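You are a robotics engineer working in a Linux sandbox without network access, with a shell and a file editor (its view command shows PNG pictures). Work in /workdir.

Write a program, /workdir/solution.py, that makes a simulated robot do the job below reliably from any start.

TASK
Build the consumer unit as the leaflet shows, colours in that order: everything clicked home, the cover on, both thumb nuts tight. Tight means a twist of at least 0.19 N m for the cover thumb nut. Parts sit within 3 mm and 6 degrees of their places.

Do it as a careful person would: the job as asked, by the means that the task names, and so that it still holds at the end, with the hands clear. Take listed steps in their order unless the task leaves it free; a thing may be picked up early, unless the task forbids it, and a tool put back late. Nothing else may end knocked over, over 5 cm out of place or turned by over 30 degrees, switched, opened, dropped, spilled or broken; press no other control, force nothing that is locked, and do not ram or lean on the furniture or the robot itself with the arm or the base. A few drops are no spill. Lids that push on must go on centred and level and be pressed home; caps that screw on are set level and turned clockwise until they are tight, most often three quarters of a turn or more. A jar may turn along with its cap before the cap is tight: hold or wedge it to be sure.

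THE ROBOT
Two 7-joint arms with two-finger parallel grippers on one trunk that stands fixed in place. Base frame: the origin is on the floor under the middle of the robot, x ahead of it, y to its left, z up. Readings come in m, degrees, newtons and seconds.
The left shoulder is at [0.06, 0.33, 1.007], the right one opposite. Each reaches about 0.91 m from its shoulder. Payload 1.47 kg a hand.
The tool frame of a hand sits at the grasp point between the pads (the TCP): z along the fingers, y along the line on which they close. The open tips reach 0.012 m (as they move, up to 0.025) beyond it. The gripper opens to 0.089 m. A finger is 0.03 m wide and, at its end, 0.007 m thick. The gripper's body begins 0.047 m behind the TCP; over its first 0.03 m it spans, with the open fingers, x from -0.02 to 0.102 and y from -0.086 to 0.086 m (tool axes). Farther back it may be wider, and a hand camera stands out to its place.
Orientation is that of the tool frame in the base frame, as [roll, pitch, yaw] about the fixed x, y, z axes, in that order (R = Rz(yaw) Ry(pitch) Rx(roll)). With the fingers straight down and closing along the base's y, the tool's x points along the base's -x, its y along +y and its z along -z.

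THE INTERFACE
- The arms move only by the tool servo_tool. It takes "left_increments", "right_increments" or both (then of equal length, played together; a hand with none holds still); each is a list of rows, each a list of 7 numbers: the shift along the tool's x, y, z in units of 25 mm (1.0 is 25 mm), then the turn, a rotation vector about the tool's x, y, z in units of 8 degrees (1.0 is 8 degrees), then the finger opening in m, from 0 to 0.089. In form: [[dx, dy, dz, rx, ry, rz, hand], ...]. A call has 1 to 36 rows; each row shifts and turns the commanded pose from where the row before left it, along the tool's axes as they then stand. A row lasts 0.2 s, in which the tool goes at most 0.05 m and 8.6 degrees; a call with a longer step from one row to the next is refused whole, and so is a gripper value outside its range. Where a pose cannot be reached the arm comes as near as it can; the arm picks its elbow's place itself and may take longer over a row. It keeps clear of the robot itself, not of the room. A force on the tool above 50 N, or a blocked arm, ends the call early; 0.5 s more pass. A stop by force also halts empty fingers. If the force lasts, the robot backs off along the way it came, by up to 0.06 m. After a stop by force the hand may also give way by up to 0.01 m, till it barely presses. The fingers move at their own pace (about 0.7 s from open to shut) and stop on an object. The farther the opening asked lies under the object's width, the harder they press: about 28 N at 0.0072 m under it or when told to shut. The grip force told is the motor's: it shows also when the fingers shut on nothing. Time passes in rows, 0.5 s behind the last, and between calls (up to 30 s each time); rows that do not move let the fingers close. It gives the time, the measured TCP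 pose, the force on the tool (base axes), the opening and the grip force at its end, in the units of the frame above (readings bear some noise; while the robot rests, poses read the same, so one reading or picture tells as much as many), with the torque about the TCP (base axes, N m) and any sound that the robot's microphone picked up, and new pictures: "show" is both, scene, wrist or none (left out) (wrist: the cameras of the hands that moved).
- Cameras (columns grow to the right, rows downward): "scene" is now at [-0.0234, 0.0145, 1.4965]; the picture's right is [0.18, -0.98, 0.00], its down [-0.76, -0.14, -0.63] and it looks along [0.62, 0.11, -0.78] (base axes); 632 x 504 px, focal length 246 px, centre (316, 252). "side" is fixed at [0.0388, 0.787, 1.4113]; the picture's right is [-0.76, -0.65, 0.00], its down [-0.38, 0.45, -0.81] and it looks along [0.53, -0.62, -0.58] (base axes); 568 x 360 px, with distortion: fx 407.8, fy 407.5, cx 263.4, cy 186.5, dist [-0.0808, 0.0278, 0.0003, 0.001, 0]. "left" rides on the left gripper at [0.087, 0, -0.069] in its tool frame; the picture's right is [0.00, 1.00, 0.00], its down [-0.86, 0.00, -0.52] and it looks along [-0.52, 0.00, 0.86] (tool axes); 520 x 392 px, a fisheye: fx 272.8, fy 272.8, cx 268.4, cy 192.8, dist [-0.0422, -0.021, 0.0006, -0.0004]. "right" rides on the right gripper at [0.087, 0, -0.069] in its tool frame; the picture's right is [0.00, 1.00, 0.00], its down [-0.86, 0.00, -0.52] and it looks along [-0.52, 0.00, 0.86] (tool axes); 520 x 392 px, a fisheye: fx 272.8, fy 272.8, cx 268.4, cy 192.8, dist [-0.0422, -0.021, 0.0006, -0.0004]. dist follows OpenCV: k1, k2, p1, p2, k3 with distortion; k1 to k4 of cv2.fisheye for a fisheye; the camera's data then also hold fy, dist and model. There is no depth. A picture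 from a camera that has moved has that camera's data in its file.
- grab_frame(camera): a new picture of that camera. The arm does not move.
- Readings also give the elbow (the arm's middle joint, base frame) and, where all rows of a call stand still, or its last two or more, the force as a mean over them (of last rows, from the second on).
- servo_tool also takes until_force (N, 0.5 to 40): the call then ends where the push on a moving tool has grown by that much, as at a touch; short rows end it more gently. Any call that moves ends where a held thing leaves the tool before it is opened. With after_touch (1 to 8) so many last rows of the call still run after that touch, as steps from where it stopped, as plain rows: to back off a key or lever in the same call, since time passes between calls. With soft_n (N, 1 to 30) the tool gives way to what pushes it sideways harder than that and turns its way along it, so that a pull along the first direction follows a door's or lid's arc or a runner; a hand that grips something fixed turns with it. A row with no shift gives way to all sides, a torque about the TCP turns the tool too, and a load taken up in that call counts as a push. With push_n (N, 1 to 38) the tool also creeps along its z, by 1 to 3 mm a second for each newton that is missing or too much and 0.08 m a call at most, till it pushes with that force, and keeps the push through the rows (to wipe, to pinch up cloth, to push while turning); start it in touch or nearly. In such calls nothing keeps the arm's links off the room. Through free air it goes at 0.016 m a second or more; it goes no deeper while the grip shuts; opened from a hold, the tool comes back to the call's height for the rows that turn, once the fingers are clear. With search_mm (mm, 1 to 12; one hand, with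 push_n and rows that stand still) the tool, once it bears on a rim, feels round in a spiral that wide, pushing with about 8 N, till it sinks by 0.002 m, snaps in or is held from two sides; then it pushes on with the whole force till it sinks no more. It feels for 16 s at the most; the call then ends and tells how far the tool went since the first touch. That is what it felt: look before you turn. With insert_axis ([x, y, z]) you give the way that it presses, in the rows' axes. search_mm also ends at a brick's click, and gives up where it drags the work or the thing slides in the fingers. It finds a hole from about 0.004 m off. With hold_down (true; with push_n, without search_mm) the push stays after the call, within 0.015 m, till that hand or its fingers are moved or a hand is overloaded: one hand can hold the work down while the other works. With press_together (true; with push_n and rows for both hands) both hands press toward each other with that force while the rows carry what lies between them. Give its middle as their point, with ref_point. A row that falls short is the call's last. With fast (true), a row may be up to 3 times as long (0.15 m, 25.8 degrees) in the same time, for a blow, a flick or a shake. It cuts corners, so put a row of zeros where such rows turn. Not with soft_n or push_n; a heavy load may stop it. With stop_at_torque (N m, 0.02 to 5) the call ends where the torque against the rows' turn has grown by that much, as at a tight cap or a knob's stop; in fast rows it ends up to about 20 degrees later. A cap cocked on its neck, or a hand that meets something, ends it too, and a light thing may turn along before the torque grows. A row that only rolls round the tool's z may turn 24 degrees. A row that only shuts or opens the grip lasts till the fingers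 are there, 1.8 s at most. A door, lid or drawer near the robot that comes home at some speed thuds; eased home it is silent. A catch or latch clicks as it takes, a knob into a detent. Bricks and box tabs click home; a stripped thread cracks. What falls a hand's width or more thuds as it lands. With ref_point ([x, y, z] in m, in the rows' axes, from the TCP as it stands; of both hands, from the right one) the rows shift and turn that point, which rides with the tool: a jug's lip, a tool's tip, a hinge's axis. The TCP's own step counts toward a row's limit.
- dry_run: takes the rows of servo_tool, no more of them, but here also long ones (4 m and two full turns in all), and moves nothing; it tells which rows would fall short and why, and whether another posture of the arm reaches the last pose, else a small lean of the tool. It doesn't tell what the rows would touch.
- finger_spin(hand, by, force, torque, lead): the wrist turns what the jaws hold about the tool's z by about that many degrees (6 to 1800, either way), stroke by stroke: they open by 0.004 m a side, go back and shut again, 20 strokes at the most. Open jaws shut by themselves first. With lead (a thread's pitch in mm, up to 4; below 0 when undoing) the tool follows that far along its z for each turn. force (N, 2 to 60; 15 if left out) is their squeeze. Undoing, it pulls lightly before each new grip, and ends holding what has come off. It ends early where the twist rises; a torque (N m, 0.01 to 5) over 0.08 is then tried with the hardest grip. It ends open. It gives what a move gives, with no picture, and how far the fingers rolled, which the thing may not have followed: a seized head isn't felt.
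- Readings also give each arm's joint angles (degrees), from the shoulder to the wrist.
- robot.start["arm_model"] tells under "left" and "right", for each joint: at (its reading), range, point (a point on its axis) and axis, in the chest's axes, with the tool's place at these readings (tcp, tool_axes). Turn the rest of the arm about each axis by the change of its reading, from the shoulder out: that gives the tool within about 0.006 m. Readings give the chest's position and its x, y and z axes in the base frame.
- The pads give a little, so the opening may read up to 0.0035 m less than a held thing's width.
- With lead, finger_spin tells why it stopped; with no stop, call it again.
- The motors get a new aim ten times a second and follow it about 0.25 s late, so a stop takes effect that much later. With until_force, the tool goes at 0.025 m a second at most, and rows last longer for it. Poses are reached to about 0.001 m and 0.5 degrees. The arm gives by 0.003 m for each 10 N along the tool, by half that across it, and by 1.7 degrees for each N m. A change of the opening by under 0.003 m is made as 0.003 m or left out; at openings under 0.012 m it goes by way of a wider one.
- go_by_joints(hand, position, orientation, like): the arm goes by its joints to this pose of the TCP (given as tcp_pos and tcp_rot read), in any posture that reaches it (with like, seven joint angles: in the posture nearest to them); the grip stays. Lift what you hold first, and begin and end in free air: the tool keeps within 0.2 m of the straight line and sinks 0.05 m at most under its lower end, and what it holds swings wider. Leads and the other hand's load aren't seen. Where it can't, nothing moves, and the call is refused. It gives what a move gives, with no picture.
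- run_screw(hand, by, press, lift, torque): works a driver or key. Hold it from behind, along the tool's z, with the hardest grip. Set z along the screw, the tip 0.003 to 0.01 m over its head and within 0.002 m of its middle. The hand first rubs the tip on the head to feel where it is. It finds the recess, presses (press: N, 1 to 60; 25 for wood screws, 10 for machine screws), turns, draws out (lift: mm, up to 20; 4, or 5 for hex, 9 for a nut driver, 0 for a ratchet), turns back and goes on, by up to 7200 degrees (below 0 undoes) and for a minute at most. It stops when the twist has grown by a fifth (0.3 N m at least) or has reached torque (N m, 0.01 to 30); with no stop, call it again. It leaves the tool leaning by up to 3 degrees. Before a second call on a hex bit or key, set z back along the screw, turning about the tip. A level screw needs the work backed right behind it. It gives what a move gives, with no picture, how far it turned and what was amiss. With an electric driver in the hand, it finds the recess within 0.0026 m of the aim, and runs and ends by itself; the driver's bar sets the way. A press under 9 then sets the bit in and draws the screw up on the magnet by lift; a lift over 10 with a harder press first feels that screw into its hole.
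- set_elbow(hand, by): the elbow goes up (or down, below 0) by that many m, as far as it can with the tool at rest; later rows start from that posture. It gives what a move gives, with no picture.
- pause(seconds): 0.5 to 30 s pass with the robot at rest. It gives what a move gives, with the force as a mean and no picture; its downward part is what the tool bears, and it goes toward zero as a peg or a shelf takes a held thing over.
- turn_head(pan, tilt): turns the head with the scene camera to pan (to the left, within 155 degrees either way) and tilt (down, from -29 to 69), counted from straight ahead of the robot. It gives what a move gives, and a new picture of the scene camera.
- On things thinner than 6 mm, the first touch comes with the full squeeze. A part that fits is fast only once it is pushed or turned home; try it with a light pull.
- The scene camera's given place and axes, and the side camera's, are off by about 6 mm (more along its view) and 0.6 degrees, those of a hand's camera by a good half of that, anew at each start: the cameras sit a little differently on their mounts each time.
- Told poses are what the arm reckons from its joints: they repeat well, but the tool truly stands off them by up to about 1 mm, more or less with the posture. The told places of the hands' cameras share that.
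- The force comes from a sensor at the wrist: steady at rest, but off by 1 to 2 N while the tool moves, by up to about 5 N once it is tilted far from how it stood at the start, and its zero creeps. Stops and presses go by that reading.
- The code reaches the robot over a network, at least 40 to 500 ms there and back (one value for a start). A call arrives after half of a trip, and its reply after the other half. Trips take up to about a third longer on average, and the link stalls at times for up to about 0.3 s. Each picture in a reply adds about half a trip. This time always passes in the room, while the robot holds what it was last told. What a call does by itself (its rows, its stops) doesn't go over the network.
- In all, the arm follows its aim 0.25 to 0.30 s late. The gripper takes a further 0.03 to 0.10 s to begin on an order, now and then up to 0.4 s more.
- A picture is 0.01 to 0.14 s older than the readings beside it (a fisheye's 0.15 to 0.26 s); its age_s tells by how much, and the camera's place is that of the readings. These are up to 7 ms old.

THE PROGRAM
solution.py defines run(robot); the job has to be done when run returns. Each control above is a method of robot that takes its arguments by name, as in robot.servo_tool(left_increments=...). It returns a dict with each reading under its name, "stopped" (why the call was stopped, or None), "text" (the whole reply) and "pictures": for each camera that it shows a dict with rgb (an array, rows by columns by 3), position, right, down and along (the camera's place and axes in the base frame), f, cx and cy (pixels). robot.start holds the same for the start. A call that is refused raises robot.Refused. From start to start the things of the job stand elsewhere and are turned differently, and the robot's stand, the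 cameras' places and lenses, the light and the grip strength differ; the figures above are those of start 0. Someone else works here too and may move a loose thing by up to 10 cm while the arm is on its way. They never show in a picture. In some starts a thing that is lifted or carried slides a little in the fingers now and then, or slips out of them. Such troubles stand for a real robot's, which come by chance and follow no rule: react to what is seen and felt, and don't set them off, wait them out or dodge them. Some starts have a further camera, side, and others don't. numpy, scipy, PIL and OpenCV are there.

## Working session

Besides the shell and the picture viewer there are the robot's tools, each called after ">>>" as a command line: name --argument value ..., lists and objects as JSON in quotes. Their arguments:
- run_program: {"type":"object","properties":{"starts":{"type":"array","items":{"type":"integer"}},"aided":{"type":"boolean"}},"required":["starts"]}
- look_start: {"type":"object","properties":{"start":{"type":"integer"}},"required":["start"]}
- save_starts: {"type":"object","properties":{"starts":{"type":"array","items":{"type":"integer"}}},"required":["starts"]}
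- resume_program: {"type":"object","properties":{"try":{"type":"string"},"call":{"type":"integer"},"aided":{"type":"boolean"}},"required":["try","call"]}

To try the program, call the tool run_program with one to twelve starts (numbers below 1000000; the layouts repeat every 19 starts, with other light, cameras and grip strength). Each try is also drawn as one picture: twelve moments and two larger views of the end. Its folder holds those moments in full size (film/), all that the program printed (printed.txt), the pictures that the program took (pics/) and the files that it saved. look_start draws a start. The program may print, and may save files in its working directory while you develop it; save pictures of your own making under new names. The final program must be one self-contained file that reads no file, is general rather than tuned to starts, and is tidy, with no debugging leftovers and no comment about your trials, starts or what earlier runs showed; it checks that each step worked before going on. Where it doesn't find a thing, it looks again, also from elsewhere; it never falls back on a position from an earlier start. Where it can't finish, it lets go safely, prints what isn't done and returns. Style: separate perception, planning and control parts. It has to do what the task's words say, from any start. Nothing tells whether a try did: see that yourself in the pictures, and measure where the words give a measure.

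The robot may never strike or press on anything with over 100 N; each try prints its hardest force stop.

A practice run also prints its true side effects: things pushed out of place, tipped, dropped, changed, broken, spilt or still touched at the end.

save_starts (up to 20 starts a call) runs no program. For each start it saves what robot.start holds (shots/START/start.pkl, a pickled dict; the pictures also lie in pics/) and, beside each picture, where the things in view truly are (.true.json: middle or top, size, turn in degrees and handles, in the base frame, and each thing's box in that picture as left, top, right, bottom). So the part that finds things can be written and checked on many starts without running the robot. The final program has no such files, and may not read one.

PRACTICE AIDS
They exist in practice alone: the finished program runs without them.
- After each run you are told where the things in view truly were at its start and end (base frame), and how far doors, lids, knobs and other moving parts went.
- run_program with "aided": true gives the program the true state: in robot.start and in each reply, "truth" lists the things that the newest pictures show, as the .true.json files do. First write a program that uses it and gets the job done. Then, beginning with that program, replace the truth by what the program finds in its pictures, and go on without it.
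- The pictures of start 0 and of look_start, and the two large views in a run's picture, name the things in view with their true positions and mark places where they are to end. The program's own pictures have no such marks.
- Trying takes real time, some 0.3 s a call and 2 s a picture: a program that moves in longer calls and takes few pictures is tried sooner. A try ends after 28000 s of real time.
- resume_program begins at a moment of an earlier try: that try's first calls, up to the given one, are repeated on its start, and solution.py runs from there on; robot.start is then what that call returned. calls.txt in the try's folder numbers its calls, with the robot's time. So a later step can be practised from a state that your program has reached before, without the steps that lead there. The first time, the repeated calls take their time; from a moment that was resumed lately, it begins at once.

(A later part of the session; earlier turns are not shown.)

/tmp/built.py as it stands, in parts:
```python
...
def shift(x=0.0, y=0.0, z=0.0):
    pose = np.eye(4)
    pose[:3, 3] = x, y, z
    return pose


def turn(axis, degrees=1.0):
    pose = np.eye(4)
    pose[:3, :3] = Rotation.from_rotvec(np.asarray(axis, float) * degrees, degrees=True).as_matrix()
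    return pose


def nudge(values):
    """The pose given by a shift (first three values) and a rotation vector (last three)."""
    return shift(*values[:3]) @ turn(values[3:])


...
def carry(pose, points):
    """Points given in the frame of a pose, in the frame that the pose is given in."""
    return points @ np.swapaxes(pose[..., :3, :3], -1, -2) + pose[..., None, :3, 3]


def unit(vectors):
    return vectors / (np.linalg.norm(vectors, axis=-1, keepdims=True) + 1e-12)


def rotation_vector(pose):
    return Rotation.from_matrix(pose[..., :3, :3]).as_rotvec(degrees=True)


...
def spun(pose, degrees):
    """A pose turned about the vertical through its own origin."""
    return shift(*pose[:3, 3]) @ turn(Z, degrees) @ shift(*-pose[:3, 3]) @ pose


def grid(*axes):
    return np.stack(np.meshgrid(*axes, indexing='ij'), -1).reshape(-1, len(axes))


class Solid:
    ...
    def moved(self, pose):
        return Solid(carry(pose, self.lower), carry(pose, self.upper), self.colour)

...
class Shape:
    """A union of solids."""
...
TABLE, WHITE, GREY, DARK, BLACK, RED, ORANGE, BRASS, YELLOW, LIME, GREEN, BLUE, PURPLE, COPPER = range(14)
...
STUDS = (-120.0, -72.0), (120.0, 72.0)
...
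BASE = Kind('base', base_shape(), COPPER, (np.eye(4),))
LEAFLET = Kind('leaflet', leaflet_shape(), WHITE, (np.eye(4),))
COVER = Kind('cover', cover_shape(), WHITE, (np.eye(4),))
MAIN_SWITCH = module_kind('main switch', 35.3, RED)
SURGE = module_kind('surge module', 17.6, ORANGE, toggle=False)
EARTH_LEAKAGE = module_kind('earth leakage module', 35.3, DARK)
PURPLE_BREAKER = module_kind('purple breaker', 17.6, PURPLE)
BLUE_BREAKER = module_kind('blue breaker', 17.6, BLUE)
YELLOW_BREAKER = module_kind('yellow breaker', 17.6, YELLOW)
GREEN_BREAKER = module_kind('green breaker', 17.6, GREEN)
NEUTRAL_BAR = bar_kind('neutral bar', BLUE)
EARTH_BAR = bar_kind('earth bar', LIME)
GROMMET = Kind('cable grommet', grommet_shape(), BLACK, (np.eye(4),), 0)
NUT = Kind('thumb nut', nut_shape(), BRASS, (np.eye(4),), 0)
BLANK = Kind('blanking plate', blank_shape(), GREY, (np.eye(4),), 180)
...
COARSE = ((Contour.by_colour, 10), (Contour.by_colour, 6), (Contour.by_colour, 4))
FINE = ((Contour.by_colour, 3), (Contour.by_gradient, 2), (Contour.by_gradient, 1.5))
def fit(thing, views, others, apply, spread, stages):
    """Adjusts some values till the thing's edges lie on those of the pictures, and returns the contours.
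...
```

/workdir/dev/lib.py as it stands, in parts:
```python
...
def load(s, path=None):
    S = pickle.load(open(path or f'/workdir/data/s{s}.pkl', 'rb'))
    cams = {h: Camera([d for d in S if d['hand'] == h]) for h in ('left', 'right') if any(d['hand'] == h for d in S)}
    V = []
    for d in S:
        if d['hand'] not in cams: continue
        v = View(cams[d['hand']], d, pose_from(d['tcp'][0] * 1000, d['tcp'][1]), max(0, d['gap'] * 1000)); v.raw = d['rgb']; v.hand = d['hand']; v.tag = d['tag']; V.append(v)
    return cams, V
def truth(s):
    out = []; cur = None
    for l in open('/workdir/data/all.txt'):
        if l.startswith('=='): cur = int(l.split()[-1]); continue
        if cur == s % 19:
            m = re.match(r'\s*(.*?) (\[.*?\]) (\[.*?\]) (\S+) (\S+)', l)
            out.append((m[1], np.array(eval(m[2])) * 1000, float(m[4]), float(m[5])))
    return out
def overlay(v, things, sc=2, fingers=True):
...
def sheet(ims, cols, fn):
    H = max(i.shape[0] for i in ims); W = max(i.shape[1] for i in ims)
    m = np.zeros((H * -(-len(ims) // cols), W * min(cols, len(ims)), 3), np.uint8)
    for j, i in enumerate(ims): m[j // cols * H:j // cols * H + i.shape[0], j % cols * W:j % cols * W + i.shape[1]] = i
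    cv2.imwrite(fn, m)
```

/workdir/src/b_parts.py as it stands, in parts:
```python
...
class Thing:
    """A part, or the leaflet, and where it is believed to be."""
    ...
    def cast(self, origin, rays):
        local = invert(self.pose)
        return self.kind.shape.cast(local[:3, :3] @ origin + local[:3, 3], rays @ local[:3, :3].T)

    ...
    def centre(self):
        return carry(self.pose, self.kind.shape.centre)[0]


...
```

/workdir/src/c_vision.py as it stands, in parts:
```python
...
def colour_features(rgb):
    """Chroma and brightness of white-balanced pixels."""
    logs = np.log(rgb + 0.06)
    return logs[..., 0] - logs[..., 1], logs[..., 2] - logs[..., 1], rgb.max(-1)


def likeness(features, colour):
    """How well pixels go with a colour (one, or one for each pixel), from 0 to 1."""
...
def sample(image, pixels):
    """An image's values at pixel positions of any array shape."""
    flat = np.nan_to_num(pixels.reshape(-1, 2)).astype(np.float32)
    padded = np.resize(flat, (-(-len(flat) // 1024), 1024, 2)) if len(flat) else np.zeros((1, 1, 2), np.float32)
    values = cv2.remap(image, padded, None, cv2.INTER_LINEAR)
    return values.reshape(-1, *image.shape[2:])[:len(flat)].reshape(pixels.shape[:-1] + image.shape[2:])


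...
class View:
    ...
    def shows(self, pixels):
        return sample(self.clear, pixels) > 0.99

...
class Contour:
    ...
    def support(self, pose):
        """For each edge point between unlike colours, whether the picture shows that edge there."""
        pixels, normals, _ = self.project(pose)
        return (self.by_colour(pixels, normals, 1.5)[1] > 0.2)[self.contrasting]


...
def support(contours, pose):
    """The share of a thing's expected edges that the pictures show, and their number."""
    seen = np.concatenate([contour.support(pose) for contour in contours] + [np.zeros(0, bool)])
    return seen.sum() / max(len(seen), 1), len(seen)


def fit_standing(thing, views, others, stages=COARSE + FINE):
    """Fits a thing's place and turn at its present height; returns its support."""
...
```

View /workdir/v/a.png

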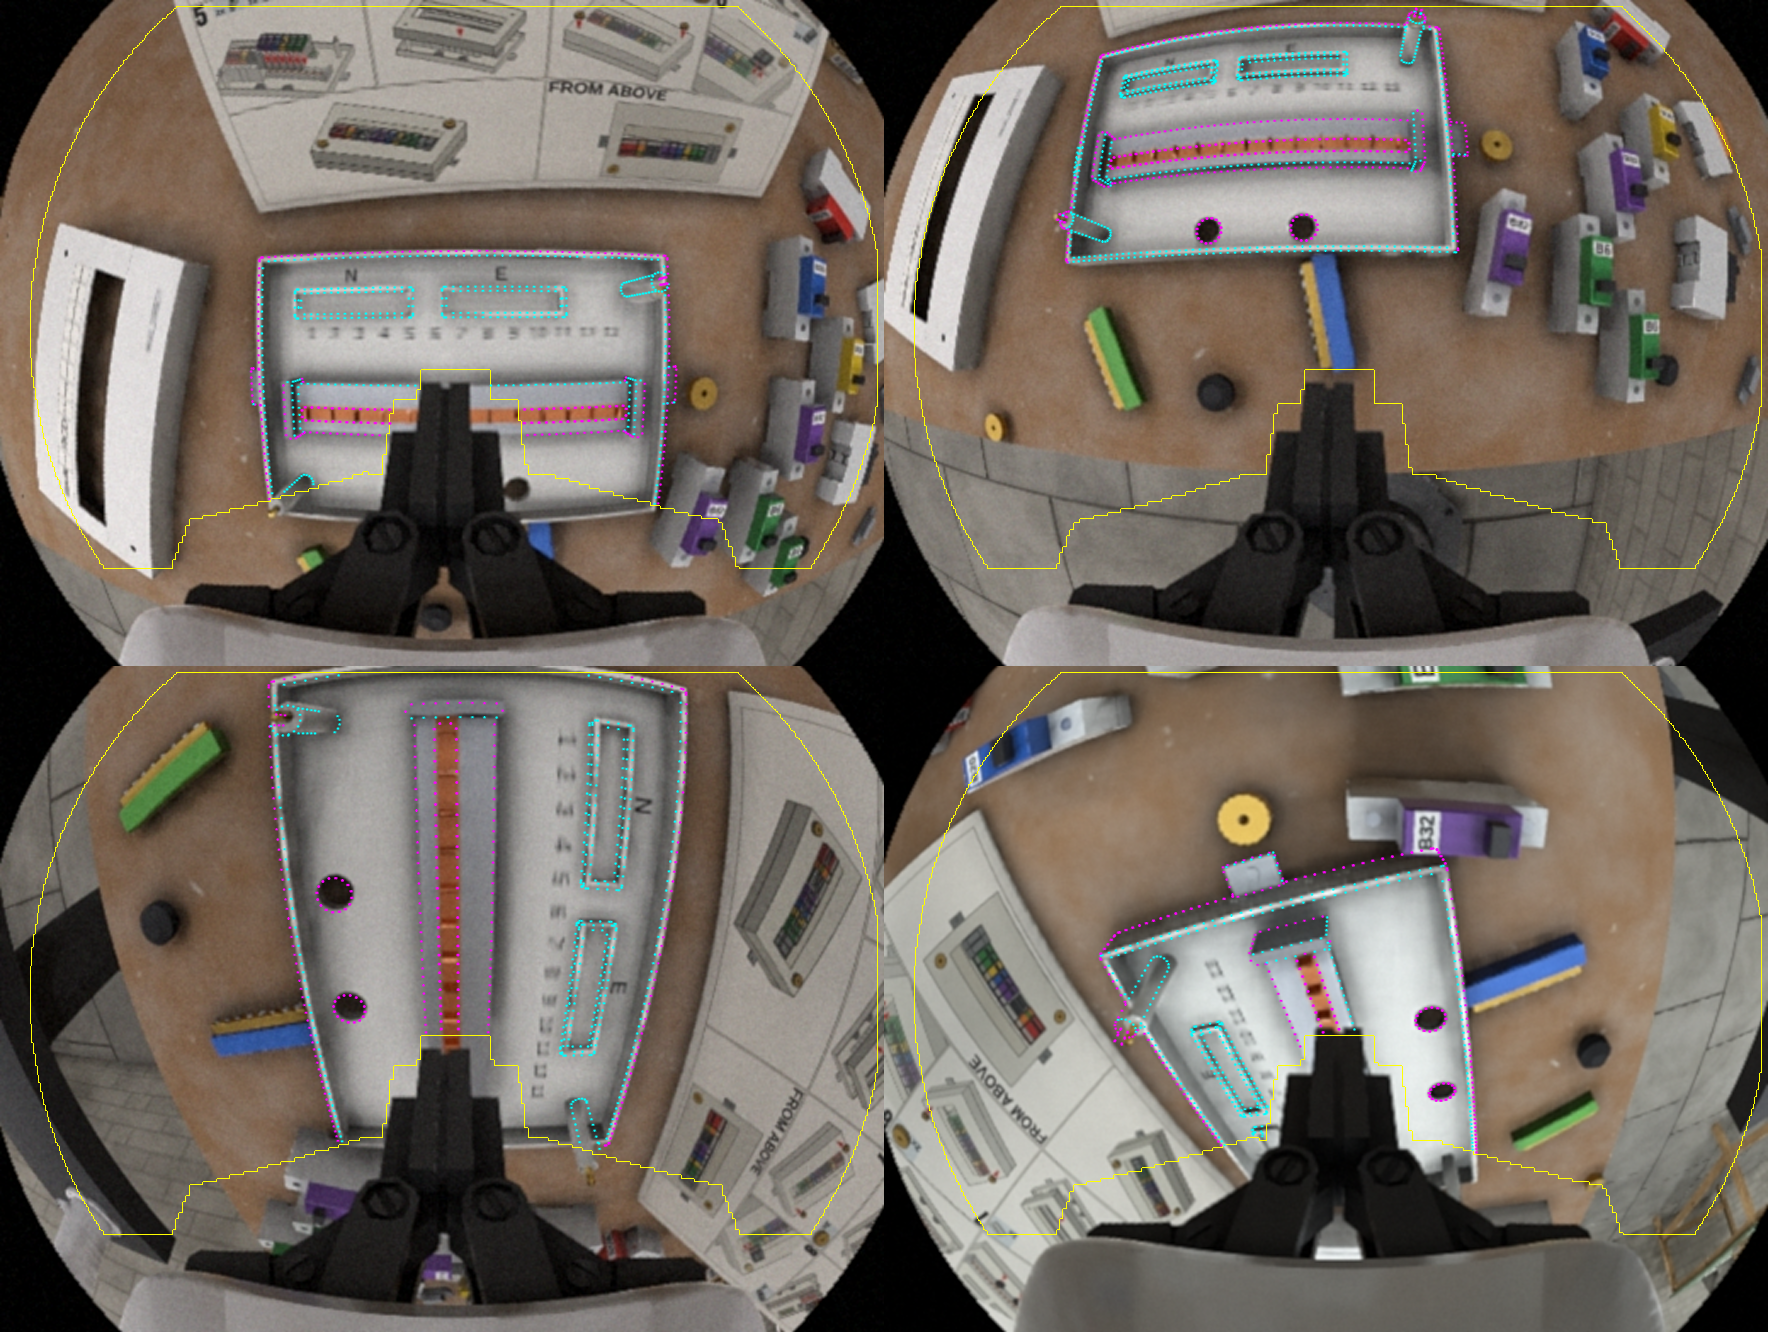

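```bash
cd /workdir && cat > src/d_search.py <<'E'

# ======================================================================================================
# Perception: finding things
# ======================================================================================================

WORK_AREA = np.array([[330.0, -680.0], [1010.0, 720.0]])


@lru_cache(maxsize=None)
def template(kind, rest):
    """What a kind looks like from above: layers of (height, colour, points), and points round its foot."""
    shape = Shape([solid.moved(kind.rests[rest]) for solid in kind.shape.solids])
    spacing, gap = max(1.5, shape.radius / 40), max(4.0, shape.radius / 12)
    low, high = shape.corners.min(0) - 2 * gap, shape.corners.max(0) + 2 * gap
    xs, ys = (np.arange(low[i], high[i], spacing) for i in (0, 1))
    spots, sky = grid(xs, ys), 1e5 * Z
    rays = unit(np.c_[spots, np.zeros(len(spots))] - sky)
    depth, colour, _ = shape.cast(sky, rays)
    covered = np.isfinite(depth)
    height = (sky + rays * np.where(covered, depth, 0)[:, None])[:, 2]
    band = np.round(height / max(5, shape.radius / 10))
    layers = []
    for key in np.unique(np.c_[band, colour][covered], axis=0):
        members = covered & (band == key[0]) & (colour == key[1])
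        if members.sum() > 5 and height[members].mean() < 100:
            layers.append((height[members].mean(), int(key[1]), spots[members]))
    outside = cv2.distanceTransform((~covered).reshape(len(xs), -1).astype(np.uint8), cv2.DIST_L2, 3) * spacing
    return layers, spots[(outside.ravel() > gap) & (outside.ravel() < 2 * gap)]


def best_views(views, point, count):
    """The views that show a point most plainly."""
    def merit(view):
        offset = view.eye - point
        around = point + np.array([[0, 0, 0], [25, 0, 0], [-25, 0, 0], [0, 25, 0], [0, -25, 0]])
        return view.shows(view.pixels(around)).mean() * offset[2] / np.linalg.norm(offset) ** 2.5
    return [view for view in sorted(views, key=merit, reverse=True)[:count] if merit(view) > 0]


class Search:
    """Looks in some views for things that those known so far do not explain."""

    def __init__(self, views, known, level):
        self.views, self.known, self.level = views, [], level
        self.depth, self.explained = {}, {}
        for view in views:
            self.depth[view] = np.full(view.clear[::2, ::2].shape, 1e4, np.float32)
            self.explained[view] = likeness(colour_features(view.rgb), TABLE).astype(np.float32)
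        for thing in known:
            self.add(thing)

    def add(self, thing):
        self.known.append(thing)
        for view in self.views:
            depth = self.depth[view]
            pixels = grid(*map(np.arange, depth.shape))[:, ::-1] * 2 + 0.5
            distance = thing.cast(view.eye, view.rays(pixels))[0].reshape(depth.shape)
            np.minimum(depth, distance, out=depth, casting='unsafe')
            grown = cv2.dilate(np.isfinite(distance).astype(np.uint8), np.ones((3, 3), np.uint8))
            covered = cv2.resize(grown, view.clear.shape[::-1], interpolation=cv2.INTER_NEAREST) > 0
            features = colour_features(view.rgb[covered])
            colours = {solid.colour for solid in thing.kind.shape.solids}
            fits = np.max([likeness(features, colour) for colour in colours], 0)
            self.explained[view][covered] = np.maximum(self.explained[view][covered], fits)

    def looks(self, views, points):
        """For each view: the pixels of some points, and how plainly it shows them (zero if hidden)."""
        for view in views:
            offset, pixels = view.eye - points, view.pixels(points)
            distance = np.linalg.norm(offset, axis=1)
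            plain = view.shows(pixels) & (distance < sample(self.depth[view], (pixels - 0.5) / 2) + 4)
            yield view, pixels, plain * (np.maximum(offset[:, 2], 0) / distance) ** 3 * (300 / distance) ** 2

    def evidence(self, views, points, colour):
        """How much better a colour at each point explains the views than what is known, from -1 to 1."""
        total, weight = np.zeros(len(points)), np.full(len(points), 0.1)
        for view, pixels, plain in self.looks(views, points):
            seen = plain > 0
            gain = likeness(view.features(pixels[seen]), colour) - sample(self.explained[view], pixels[seen])
            total[seen] += plain[seen] * gain
            weight += plain
        return total / weight

    def vacancy(self, views, points):
        """How surely some view sees past each point, from 0 to 1; a half where none shows it."""
        best, seen = np.zeros(len(points)), np.zeros(len(points), bool)
        for view, pixels, plain in self.looks(views, points):
            best = np.maximum(best, (plain > 0) * sample(self.explained[view], pixels))
            seen |= plain > 0
        return np.where(seen, best, 0.5)

    def lattice(self, area, step):
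        xs, ys = (np.arange(area[0][i], area[1][i], step) for i in (0, 1))
        return grid(xs, ys), (len(xs), len(ys))

    def seeds(self, kind, rest, area, count):
        """Places where a kind's telling colour shows up unexplained at the right height."""
        height = max((layer for layer in template(kind, rest)[0] if layer[1] == kind.colour), key=lambda l: len(l[2]))[0]
        spots, size = self.lattice(area, 4)
        points = np.c_[spots, np.full(len(spots), self.level + height)]
        gain = np.maximum(self.evidence(self.views, points, kind.colour), 0).reshape(size)
        spot = cv2.GaussianBlur(gain, (0, 0), 1.3) - 1.2 * cv2.GaussianBlur(gain, (0, 0), 8)
        peaks = np.flatnonzero((spot == cv2.dilate(spot, np.ones((11, 11)))) & (spot > 0.08))
        peaks = peaks[np.argsort(-spot.flat[peaks])[:count]]
        return [(spot.flat[peak], spots[peak]) for peak in peaks]

    def match(self, kind, rest, area, views):
        """The best pose of a kind in one of its rests with its middle in an area, and the score of that."""
        layers, foot = template(kind, rest)
        step = max(2.0, kind.shape.radius / 25)
        half = int(np.linalg.norm(foot, axis=1).max() / step) + 1
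        spots, size = self.lattice(area + np.array([[-half * step], [half * step]]), step)
        shares = np.sqrt([len(points) for _, _, points in layers])
        terms = [(self.evidence(views, np.c_[spots, np.full(len(spots), self.level + height)], colour), points, share)
                 for (height, colour, points), share in zip(layers, shares / shares.sum())]
        terms.append((self.vacancy(views, np.c_[spots, np.full(len(spots), self.level)]) - 1, foot, 0.6))
        best = (-np.inf, None)
        for yaw in np.arange(0, kind.symmetry or 1, 80 / half):
            score, turned = 0, turn(Z, yaw)[:2, :2]
            for values, points, share in terms:
                kernel = np.zeros((2 * half + 1,) * 2, np.float32)
                np.add.at(kernel, tuple(np.round(points @ turned.T / step + half).astype(int).T), share / len(points))
                score = score + cv2.matchTemplate(values.reshape(size).astype(np.float32), kernel, cv2.TM_CCORR)
            if score.max() > best[0]:
                place = area[0] + step * np.array(np.unravel_index(score.argmax(), score.shape))
                best = score.max(), shift(*place, self.level) @ turn(Z, yaw) @ kind.rests[rest]
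        return best

    def find_large(self, kind, area=WORK_AREA):
        """The likeliest pose of a large thing anywhere in an area, and its score."""
        return self.match(kind, 0, area, self.views)

    def find_small(self, kind, area=WORK_AREA):
        """The likeliest pose of a small part in an area that the edges bear out, and its score."""
        candidates = []
        seeds = [(strength, rest, spot) for rest in range(len(kind.rests))
                 for strength, spot in self.seeds(kind, rest, area, 5)]
        for strength, rest, spot in sorted(seeds, key=lambda seed: -seed[0]):
            if candidates and max(c[0] for c in candidates) > 0.6 and strength < 0.6 * max(s[0] for s in seeds):
                break
            views = best_views(self.views, np.append(spot, self.level + 20), 5)
            slack = 0.6 * kind.shape.radius
            candidates.append((*self.match(kind, rest, np.array([spot - slack, spot + slack]), views), views))
        best = (0, None)
        for score, pose, views in sorted(candidates, key=lambda c: -c[0])[:4]:
            if score > max(best[0], 0.1):
                thing = Thing(kind, pose)
                share, count = fit_standing(thing, views[:4], self.known, COARSE[2:] * 2 + FINE)
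                if count > 10 and score * share > best[0]:
                    best = score * share, thing.pose
        return best

E
cat > /tmp/t4.py <<'E'
exec(open('dev/lib.py').read())
out={}
for s in map(int,sys.argv[1:]):
    t=time.time(); cams,V=load(s)
    sr=Search(V,[],740); sc,p=sr.find_large(BASE); b=Thing(BASE,p); t1=time.time()-t
    W=[v for v in V if v.shows(v.pixels(b.centre[None]+[[0,60,0],[0,-60,0]])).any()]
    def apply(x):
        cams['left'].mount=nudge(x[:6]); cams['right'].mount=nudge(x[6:12]); b.pose=shift(*x[12:15])@spun(p,x[15])
    c=fit(b,W,[],apply,[4,4,4,.5,.5,.5]*2+[20,20,10,5],COARSE+COARSE+FINE+FINE)
    print(s,'base',round(sc,2),p[:2,3],rotation_vector(p)[2].round(1),'->',b.pose[:3,3],rotation_vector(b.pose)[2].round(2),round(support(c,b.pose)[0],2),cams['left'].mount[:3,3],cams['right'].mount[:3,3],round(t1,1),round(time.time()-t,1))
    out[s]=(b.pose,{h:cams[h].mount for h in cams})
    pickle.dump(out[s],open(f'/tmp/cal{s}.pkl','wb'))
E
export OMP_NUM_THREADS=1 OPENBLAS_NUM_THREADS=1; (python /tmp/t4.py 0 1 2 3 4 5 6 7 8 9 > /tmp/o1 &  python /tmp/t4.py 10 11 12 13 14 15 16 17 18 > /tmp/o2; wait; cat /tmp/o1 /tmp/o2)
```

```text
0 base 0.4 [692.58 137.59] -89.7 -> [695.44 135.13 739.83] -90.01 0.8 [ 4.14 -0.13  1.52] [ 1.38  5.06 -4.88] 1.9 3.3
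1 base 0.37 [692.58  30.95] -89.7 -> [696.05  34.71 740.41] -89.94 0.76 [-1.6  -1.45 -3.37] [-0.33 -3.07  0.76] 2.0 3.4
2 base 0.42 [692.58  30.95] -89.7 -> [694.75  34.82 740.83] -90.02 0.78 [ 0.41  3.18 -5.74] [-0.94  2.7   4.63] 1.9 3.4
3 base 0.43 [692.58  87.83] -89.7 -> [695.03  85.05 741.45] -90.0 0.78 [4.44 1.6  5.37] [ 3.82  1.05 -2.71] 1.8 3.3
4 base 0.36 [649.93 -11.71] -89.7 -> [645.46 -15.93 741.  ] -90.03 0.79 [0.06 3.91 0.65] [-1.25  2.1   2.09] 1.8 3.1
5 base 0.42 [642.82  87.83] -89.7 -> [645.69  85.35 741.39] -89.97 0.79 [ 4.5  -0.03  5.45] [ 0.96 -0.04 -1.58] 1.8 3.1
6 base 0.38 [692.58 137.59] -89.7 -> [694.48 135.02 740.27] -90.04 0.78 [-2.27  0.43 -5.72] [ 0.38  1.7  -0.98] 1.5 2.9
7 base 0.34 [649.93 -11.71] -89.7 -> [645.52 -15.07 740.42] -89.96 0.8 [-1.44  2.99 -6.93] [ 1.02  5.14 -5.05] 2.1 3.7
8 base 0.38 [649.93 -11.71] -89.7 -> [645.48 -14.98 741.4 ] -89.92 0.78 [-0.95  4.12  3.09] [-0.72  4.09  5.07] 2.1 3.6
9 base 0.47 [692.58  30.95] -89.7 -> [693.91  33.02 742.42] -90.13 0.78 [ 1.14 -0.78 -4.77] [-0.53  3.1  -2.3 ] 2.1 3.7
10 base 0.35 [642.82 -11.71] -89.7 -> [644.14 -15.79 741.83] -90.1 0.81 [ 3.57 -0.37 -8.16] [0.04 1.5  6.02] 1.9 3.4
11 base 0.43 [692.58 -11.71] -89.7 -> [695.99 -15.27 741.15] -89.98 0.77 [-1.59  1.2   2.02] [-2.27  3.38 -2.57] 2.0 3.4
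12 base 0.41 [692.58  38.06] -89.7 -> [694.75  35.43 740.26] -89.97 0.77 [ 0.23  1.58 -4.41] [2.03 0.77 3.4 ] 1.9 3.3
13 base 0.43 [642.82 137.59] -89.7 -> [646.07 135.   740.99] -90.15 0.79 [2.02 0.11 4.83] [4.87 3.93 5.56] 1.8 3.1
14 base 0.48 [692.58 137.59] -89.7 -> [694.74 135.5  741.03] -89.91 0.78 [0.06 1.15 4.33] [ 0.85  4.19 -2.39] 1.8 2.9
15 base 0.42 [699.69  87.83] -89.7 -> [694.89  84.96 741.04] -89.93 0.79 [ 3.46  1.33 -4.45] [0.87 0.17 0.92] 1.5 2.7
16 base 0.41 [649.93 137.59] -89.7 -> [645.3  135.45 741.81] -89.88 0.81 [-2.4   2.35 -2.58] [ 0.92 -1.45 -2.  ] 1.5 2.7
17 base 0.35 [692.58  38.06] -89.7 -> [694.99  34.15 741.14] -90.09 0.79 [-5.38  2.53 -7.17] [-0.13 -0.95 -3.41] 1.9 3.5
18 base 0.32 [692.58 187.36] -89.7 -> [693.77 185.76 743.24] -90.03 0.8 [ 2.02  6.26 -8.46] [ 0.36  3.02 -3.54] 2.1 3.4
```

```bash
cd /workdir && cat > /tmp/t5.py <<'E'
exec(open('dev/lib.py').read())
ORDER=[GREEN_BREAKER,GREEN_BREAKER,PURPLE_BREAKER,PURPLE_BREAKER,BLUE_BREAKER,YELLOW_BREAKER,MAIN_SWITCH,SURGE,EARTH_LEAKAGE,NEUTRAL_BAR,EARTH_BAR,NUT,NUT,GROMMET,GROMMET,BLANK,BLANK]
for s in map(int,sys.argv[1:]):
    t=time.time(); cams,V=load(s); p,m=pickle.load(open(f'/tmp/cal{s}.pkl','rb')); p[2,3]=740; b=Thing(BASE,p)
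    W=[v for v in V if v.shows(v.pixels(b.centre[None]+[[0,60,0],[0,-60,0]])).any()]
    def apply(x):
        cams['left'].mount=m['left']@nudge(x[:6]); cams['right'].mount=m['right']@nudge(x[6:12]); b.pose=shift(*x[12:14])@spun(p,x[14])
    fit(b,W,[],apply,[4,4,4,.5,.5,.5]*2+[20,20,5],FINE+FINE)
    sr=Search(V,[b],740); T=truth(s); line=[]
    for k in [COVER,LEAFLET]+ORDER:
        if k in (COVER,LEAFLET):
            sc,q=sr.find_large(k); th=Thing(k,q); sh=fit_standing(th,best_views(V,th.centre,5),sr.known,COARSE[:1]*2+COARSE+FINE); sc*=sh[0]
        else:
            sc,q=sr.find_small(k); th=Thing(k,q)
        if q is None: line.append(f'{k.name[:8]} NONE'); continue
        sr.add(th); c=[(np.linalg.norm(x[1][:2]-th.centre[:2]),x) for x in T if k.name in x[0]]
        if c:
            d,x=min(c,key=lambda a:a[0]); ax=th.pose[:2,1] if k.symmetry==360 else None
            yaw=np.degrees(np.arctan2(th.pose[1,1],th.pose[0,1]))-90 if 'bar' not in k.name else np.degrees(np.arctan2(th.pose[1,0],th.pose[0,0]))
            e=(yaw-x[2]+180)%360-180
            if k.symmetry==180: e=(e+90)%180-90
            line.append(f'{k.name[:5]} {sc:.2f} {d:.1f}'+(f'/{e:.0f}' if k.symmetry else ''))
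        else: line.append(f'{k.name[:5]} {sc:.2f} {th.pose[:2,3].round()} {rotation_vector(th.pose)[2]:.0f}')
    print(s,round(time.time()-t),b.pose[:2,3],' | '.join(line),flush=True)
    pickle.dump(([(x.kind.name,x.pose) for x in sr.known],{h:cams[h].mount for h in cams}),open(f'data/scene{s}.pkl','wb'))
E
cat >> dev/lib.py <<'E'
KINDS = {k.name: k for k in list(globals().values()) if isinstance(k, Kind)}
def scene(s, views=True):
    T, m = pickle.load(open(f'/workdir/data/scene{s}.pkl', 'rb')); things = [Thing(KINDS[n], p) for n, p in T]
    if not views: return things
    cams, V = load(s)
    for h in cams: cams[h].mount = m[h]
    return things, V
E
export OMP_NUM_THREADS=1 OPENBLAS_NUM_THREADS=1; (python /tmp/t5.py 0 3 7 > /tmp/o1 2>&1 &  python /tmp/t5.py 10 13 14 > /tmp/o2 2>&1; wait; cat /tmp/o1 /tmp/o2)
cat > /tmp/t6.py <<'E'
exec(open('dev/lib.py').read())
ims=[]
for a in sys.argv[1:]:
    s,*ks=map(int,a.split(',')); T,V=scene(s); ims+=[overlay(V[k],T,1.7,False)[:560] for k in ks]
sheet(ims,2,'v/a.png')
E
python /tmp/t6.py 7,1,2,10,11 0,10,3
```

```text
0 27 [695.42 135.17] cover 0.65 0.6/-0 | leafl 0.26 [840. 114.] -87 | green 0.35 0.9/0 | green 0.30 1.1/-0 | purpl 0.40 0.5/-1 | purpl 0.32 0.8/-0 | blue  0.38 1.0/-0 | yello 0.31 0.7/0 | main  0.62 0.6/-179 | surge 0.74 0.4/-176 | earth 0.53 1.1/-179 | neutr 0.35 1.2/-0 | earth 0.17 7.4/2 | thumb 0.51 0.2 | thumb 0.44 495.9 | cable 0.33 1.1 | cable 0.26 0.6 | blank 0.47 0.1/-0 | blank 0.44 157.2/-61
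3 28 [695.15  84.99] cover 0.70 0.7/0 | leafl 0.00 [895.  39.] -84 | green 0.49 0.5/-0 | green 0.43 0.7/-0 | purpl 0.42 0.7/0 | purpl 0.40 0.5/-0 | blue  0.43 1.0/-0 | yello 0.32 0.7/0 | main  0.35 1.0/-0 | surge 0.81 1.2/4 | earth 0.48 1.4/137 | neutr 0.14 8.0/0 | earth 0.33 8.4/-0 | thumb 0.72 0.9 | thumb 0.69 86.0 | cable 0.54 0.5 | cable 0.47 0.7 | blank 0.53 446.4/46 | blank 0.51 0.8/-0
7 28 [645.59 -15.07] cover 0.67 0.7/-0 | leafl 0.33 [772. -20.] -85 | green 0.42 1.2/-0 | green 0.35 1.4/-0 | purpl 0.43 1.1/0 | purpl 0.36 0.7/-0 | blue  0.39 0.9/0 | yello 0.40 1.1/1 | main  0.71 0.7/-179 | surge 0.58 0.7/4 | earth 0.44 0.9/-179 | neutr 0.73 0.7/0 | earth 0.27 8.3/-0 | thumb 0.51 367.3 | thumb 0.47 0.4 | cable 0.25 1.3 | cable 0.19 1.4 | blank 0.46 245.3/-21 | blank 0.44 1.2/0
10 29 [644.41 -15.57] cover 0.72 0.3/-0 | leafl 0.20 [843.  35.] -99 | green 0.38 0.5/-0 | green 0.36 1.0/-0 | purpl 0.40 0.8/-1 | purpl 0.33 0.7/1 | blue  0.41 1.0/-1 | yello 0.36 1.4/-0 | main  0.42 0.6/0 | surge 0.62 0.7/4 | earth 0.46 0.6/-179 | neutr 0.65 0.2/-1 | earth 0.30 8.5/0 | thumb 0.67 416.1 | thumb 0.63 0.5 | cable 0.28 0.4 | cable gr NONE | blank 0.45 0.7/0 | blank 0.44 255.7/6
13 25 [646.16 135.03] cover 0.61 1.4/0 | leafl 0.31 [850. 141.] -93 | green 0.45 0.3/-0 | green 0.38 1.6/0 | purpl 0.33 1.0/-0 | purpl 0.31 1.3/0 | blue  0.43 1.2/0 | yello 0.29 1.2/-0 | main  0.74 0.6/-179 | surge 0.77 1.0/-177 | earth 0.50 0.7/-179 | neutr 0.22 9.7/0 | earth 0.18 9.7/-0 | thumb 0.50 197.6 | thumb 0.45 1.8 | cable 0.23 1.6 | cable 0.18 1.9 | blank 0.54 0.9/-0 | blank 0.44 496.5/82
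14 28 [694.84 135.48] cover 0.67 0.6/0 | leafl 0.27 [988. 294.] 89 | green 0.48 0.9/-0 | green 0.42 1.0/0 | purpl 0.41 0.9/0 | purpl 0.39 1.2/-1 | blue  0.42 1.1/-0 | yello 0.29 0.8/0 | main  0.69 1.2/-179 | surge 0.72 0.6/4 | earth 0.65 1.9/-179 | neutr 0.19 8.3/-0 | earth 0.75 0.4/-0 | thumb 0.60 0.4 | thumb 0.48 136.2 | cable 0.37 0.5 | cable 0.34 0.7 | blank 0.58 0.5/0 | blank 0.52 263.1/0
```

View /workdir/v/a.png

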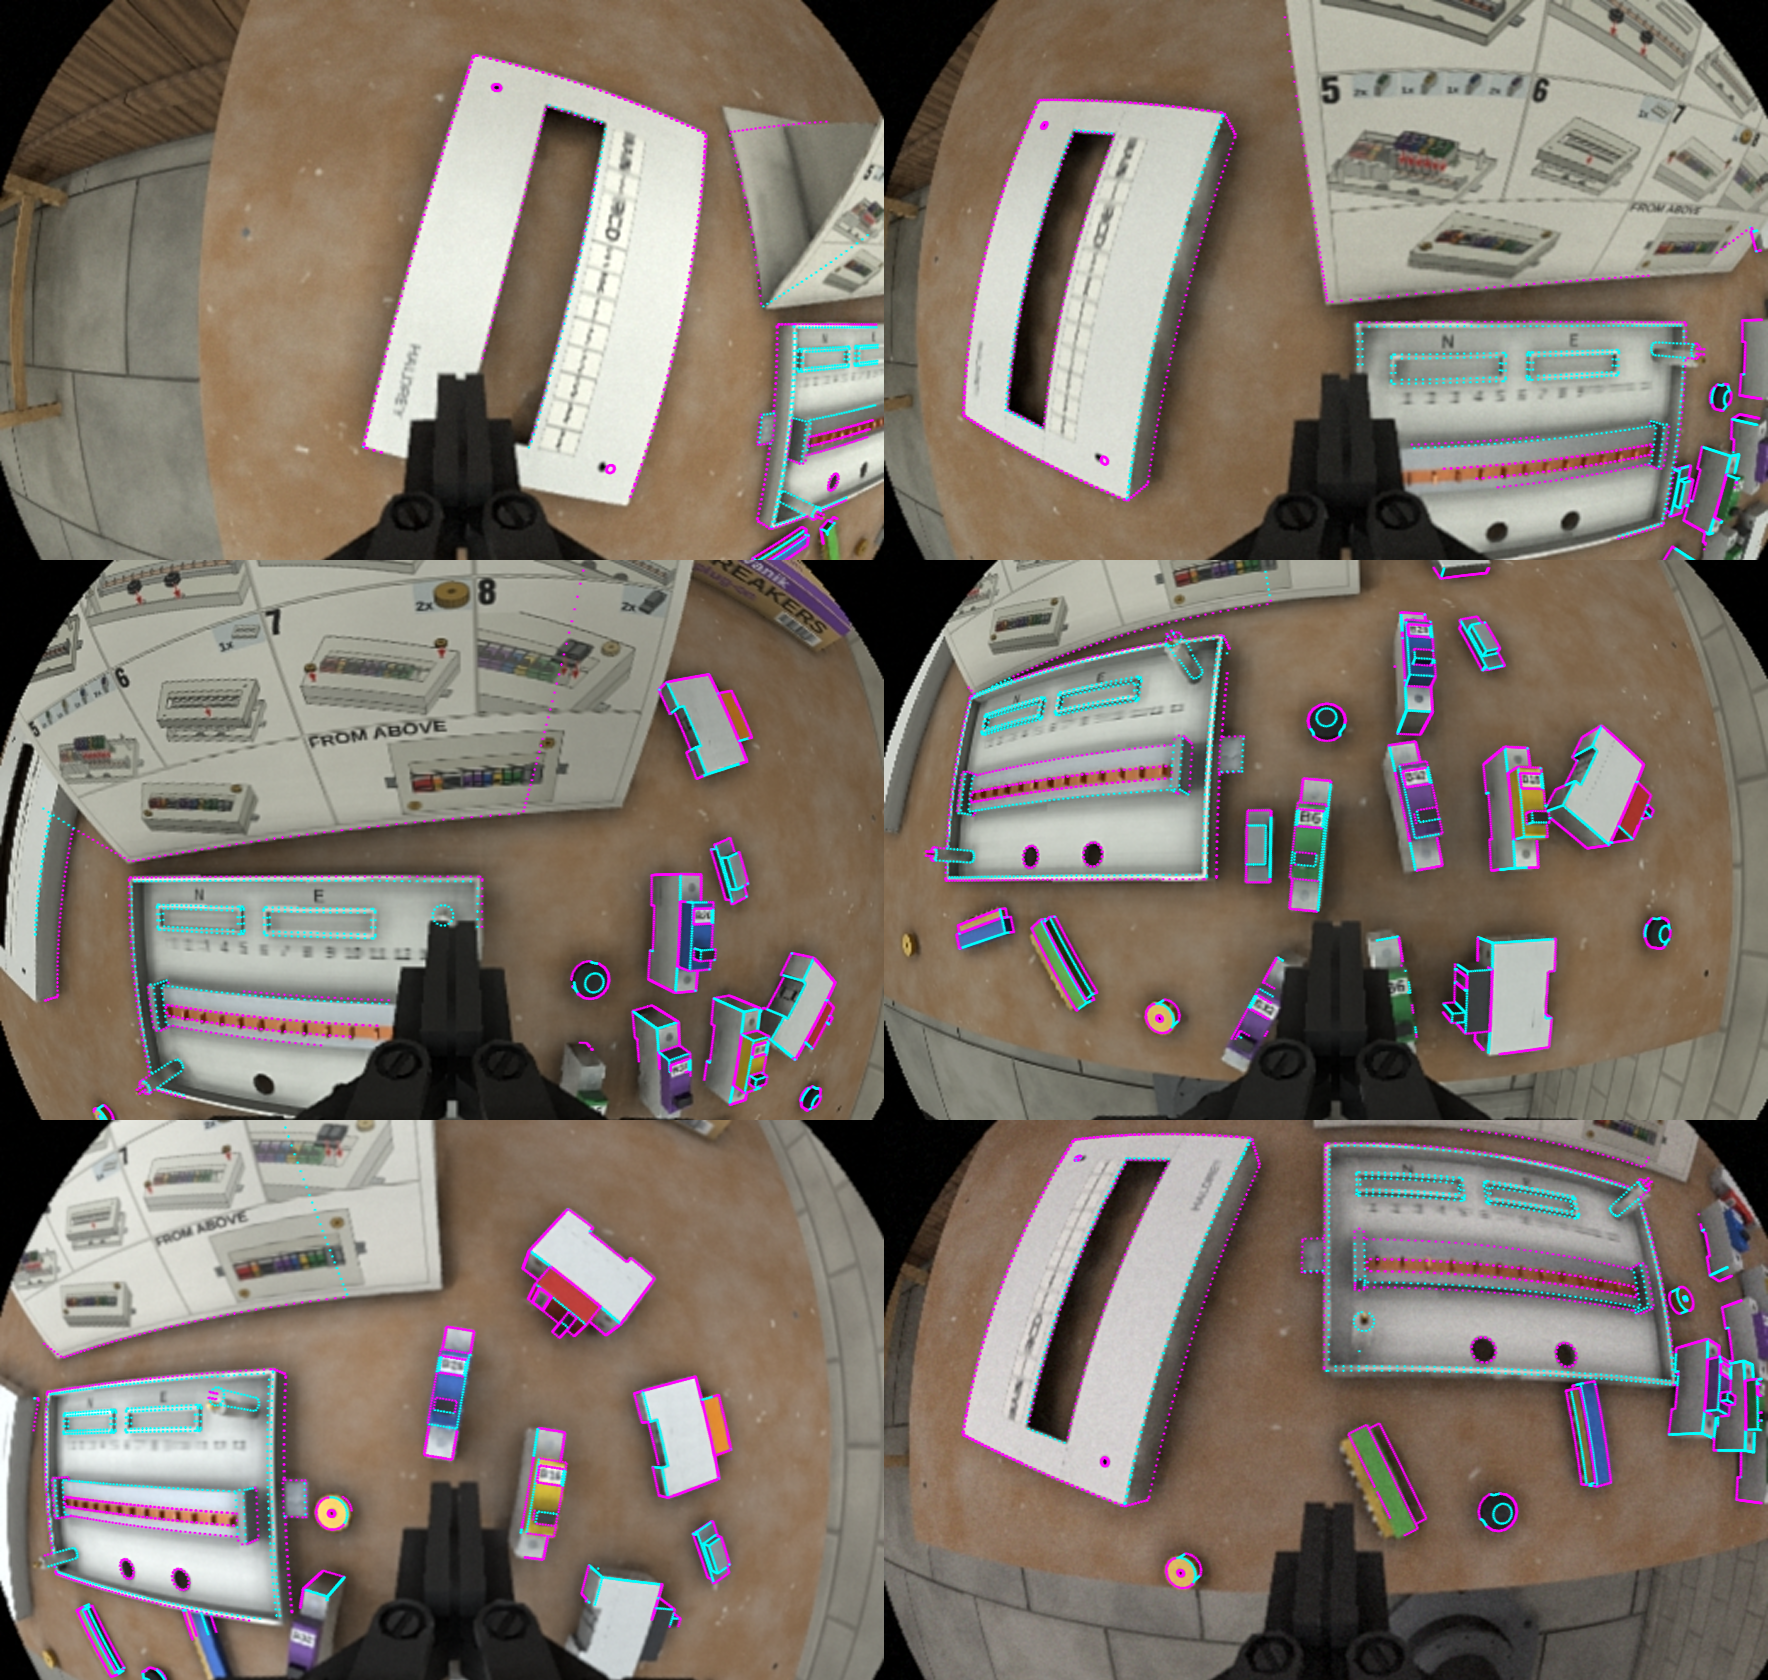

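```bash
cd /workdir && sed -i 's/for yaw in np.arange(0, kind.symmetry or 1, 80 \/ half):/for yaw in np.arange(0, 360 if rest else kind.symmetry or 1, 80 \/ half):/' src/d_search.py
export OMP_NUM_THREADS=1 OPENBLAS_NUM_THREADS=1; (python /tmp/t5.py 0 1 2 3 4 5 6 7 8 9 > /tmp/o1 2>&1 &  python /tmp/t5.py 10 11 12 13 14 15 16 17 18 > /tmp/o2 2>&1; wait)
cat > /tmp/t7.py <<'E'
exec(open('dev/lib.py').read())
ims=[]
for s in range(19):
    T,V=scene(s); row=[]
    for th,z in ((T[1],42),(T[0],70)):
        for sx,sy in STUDS:
            c=carry(th.pose,np.array([sx,sy,z]))[0]; v=best_views(V,c,1)[0]
            g=grid(np.arange(20,-20,-.4),np.arange(-20,20,.4))[:,::-1]+[sx,sy]
            im=np.clip(sample(v.rgb,v.pixels(carry(th.pose,np.c_[g,np.full(len(g),z)]))).reshape(100,100,3)[:,:,::-1]*230,0,255).astype(np.uint8).copy()
            cv2.circle(im,(50,50),8,(255,0,255),1); row.append(im)
    cv2.putText(row[0],str(s),(2,14),0,.5,(0,0,255),2); ims.append(np.hstack(row+[0*row[0][:,:20]]))
sheet(ims,4,'v/a.png')
E
python /tmp/t7.py
```

```text
(no output)
```

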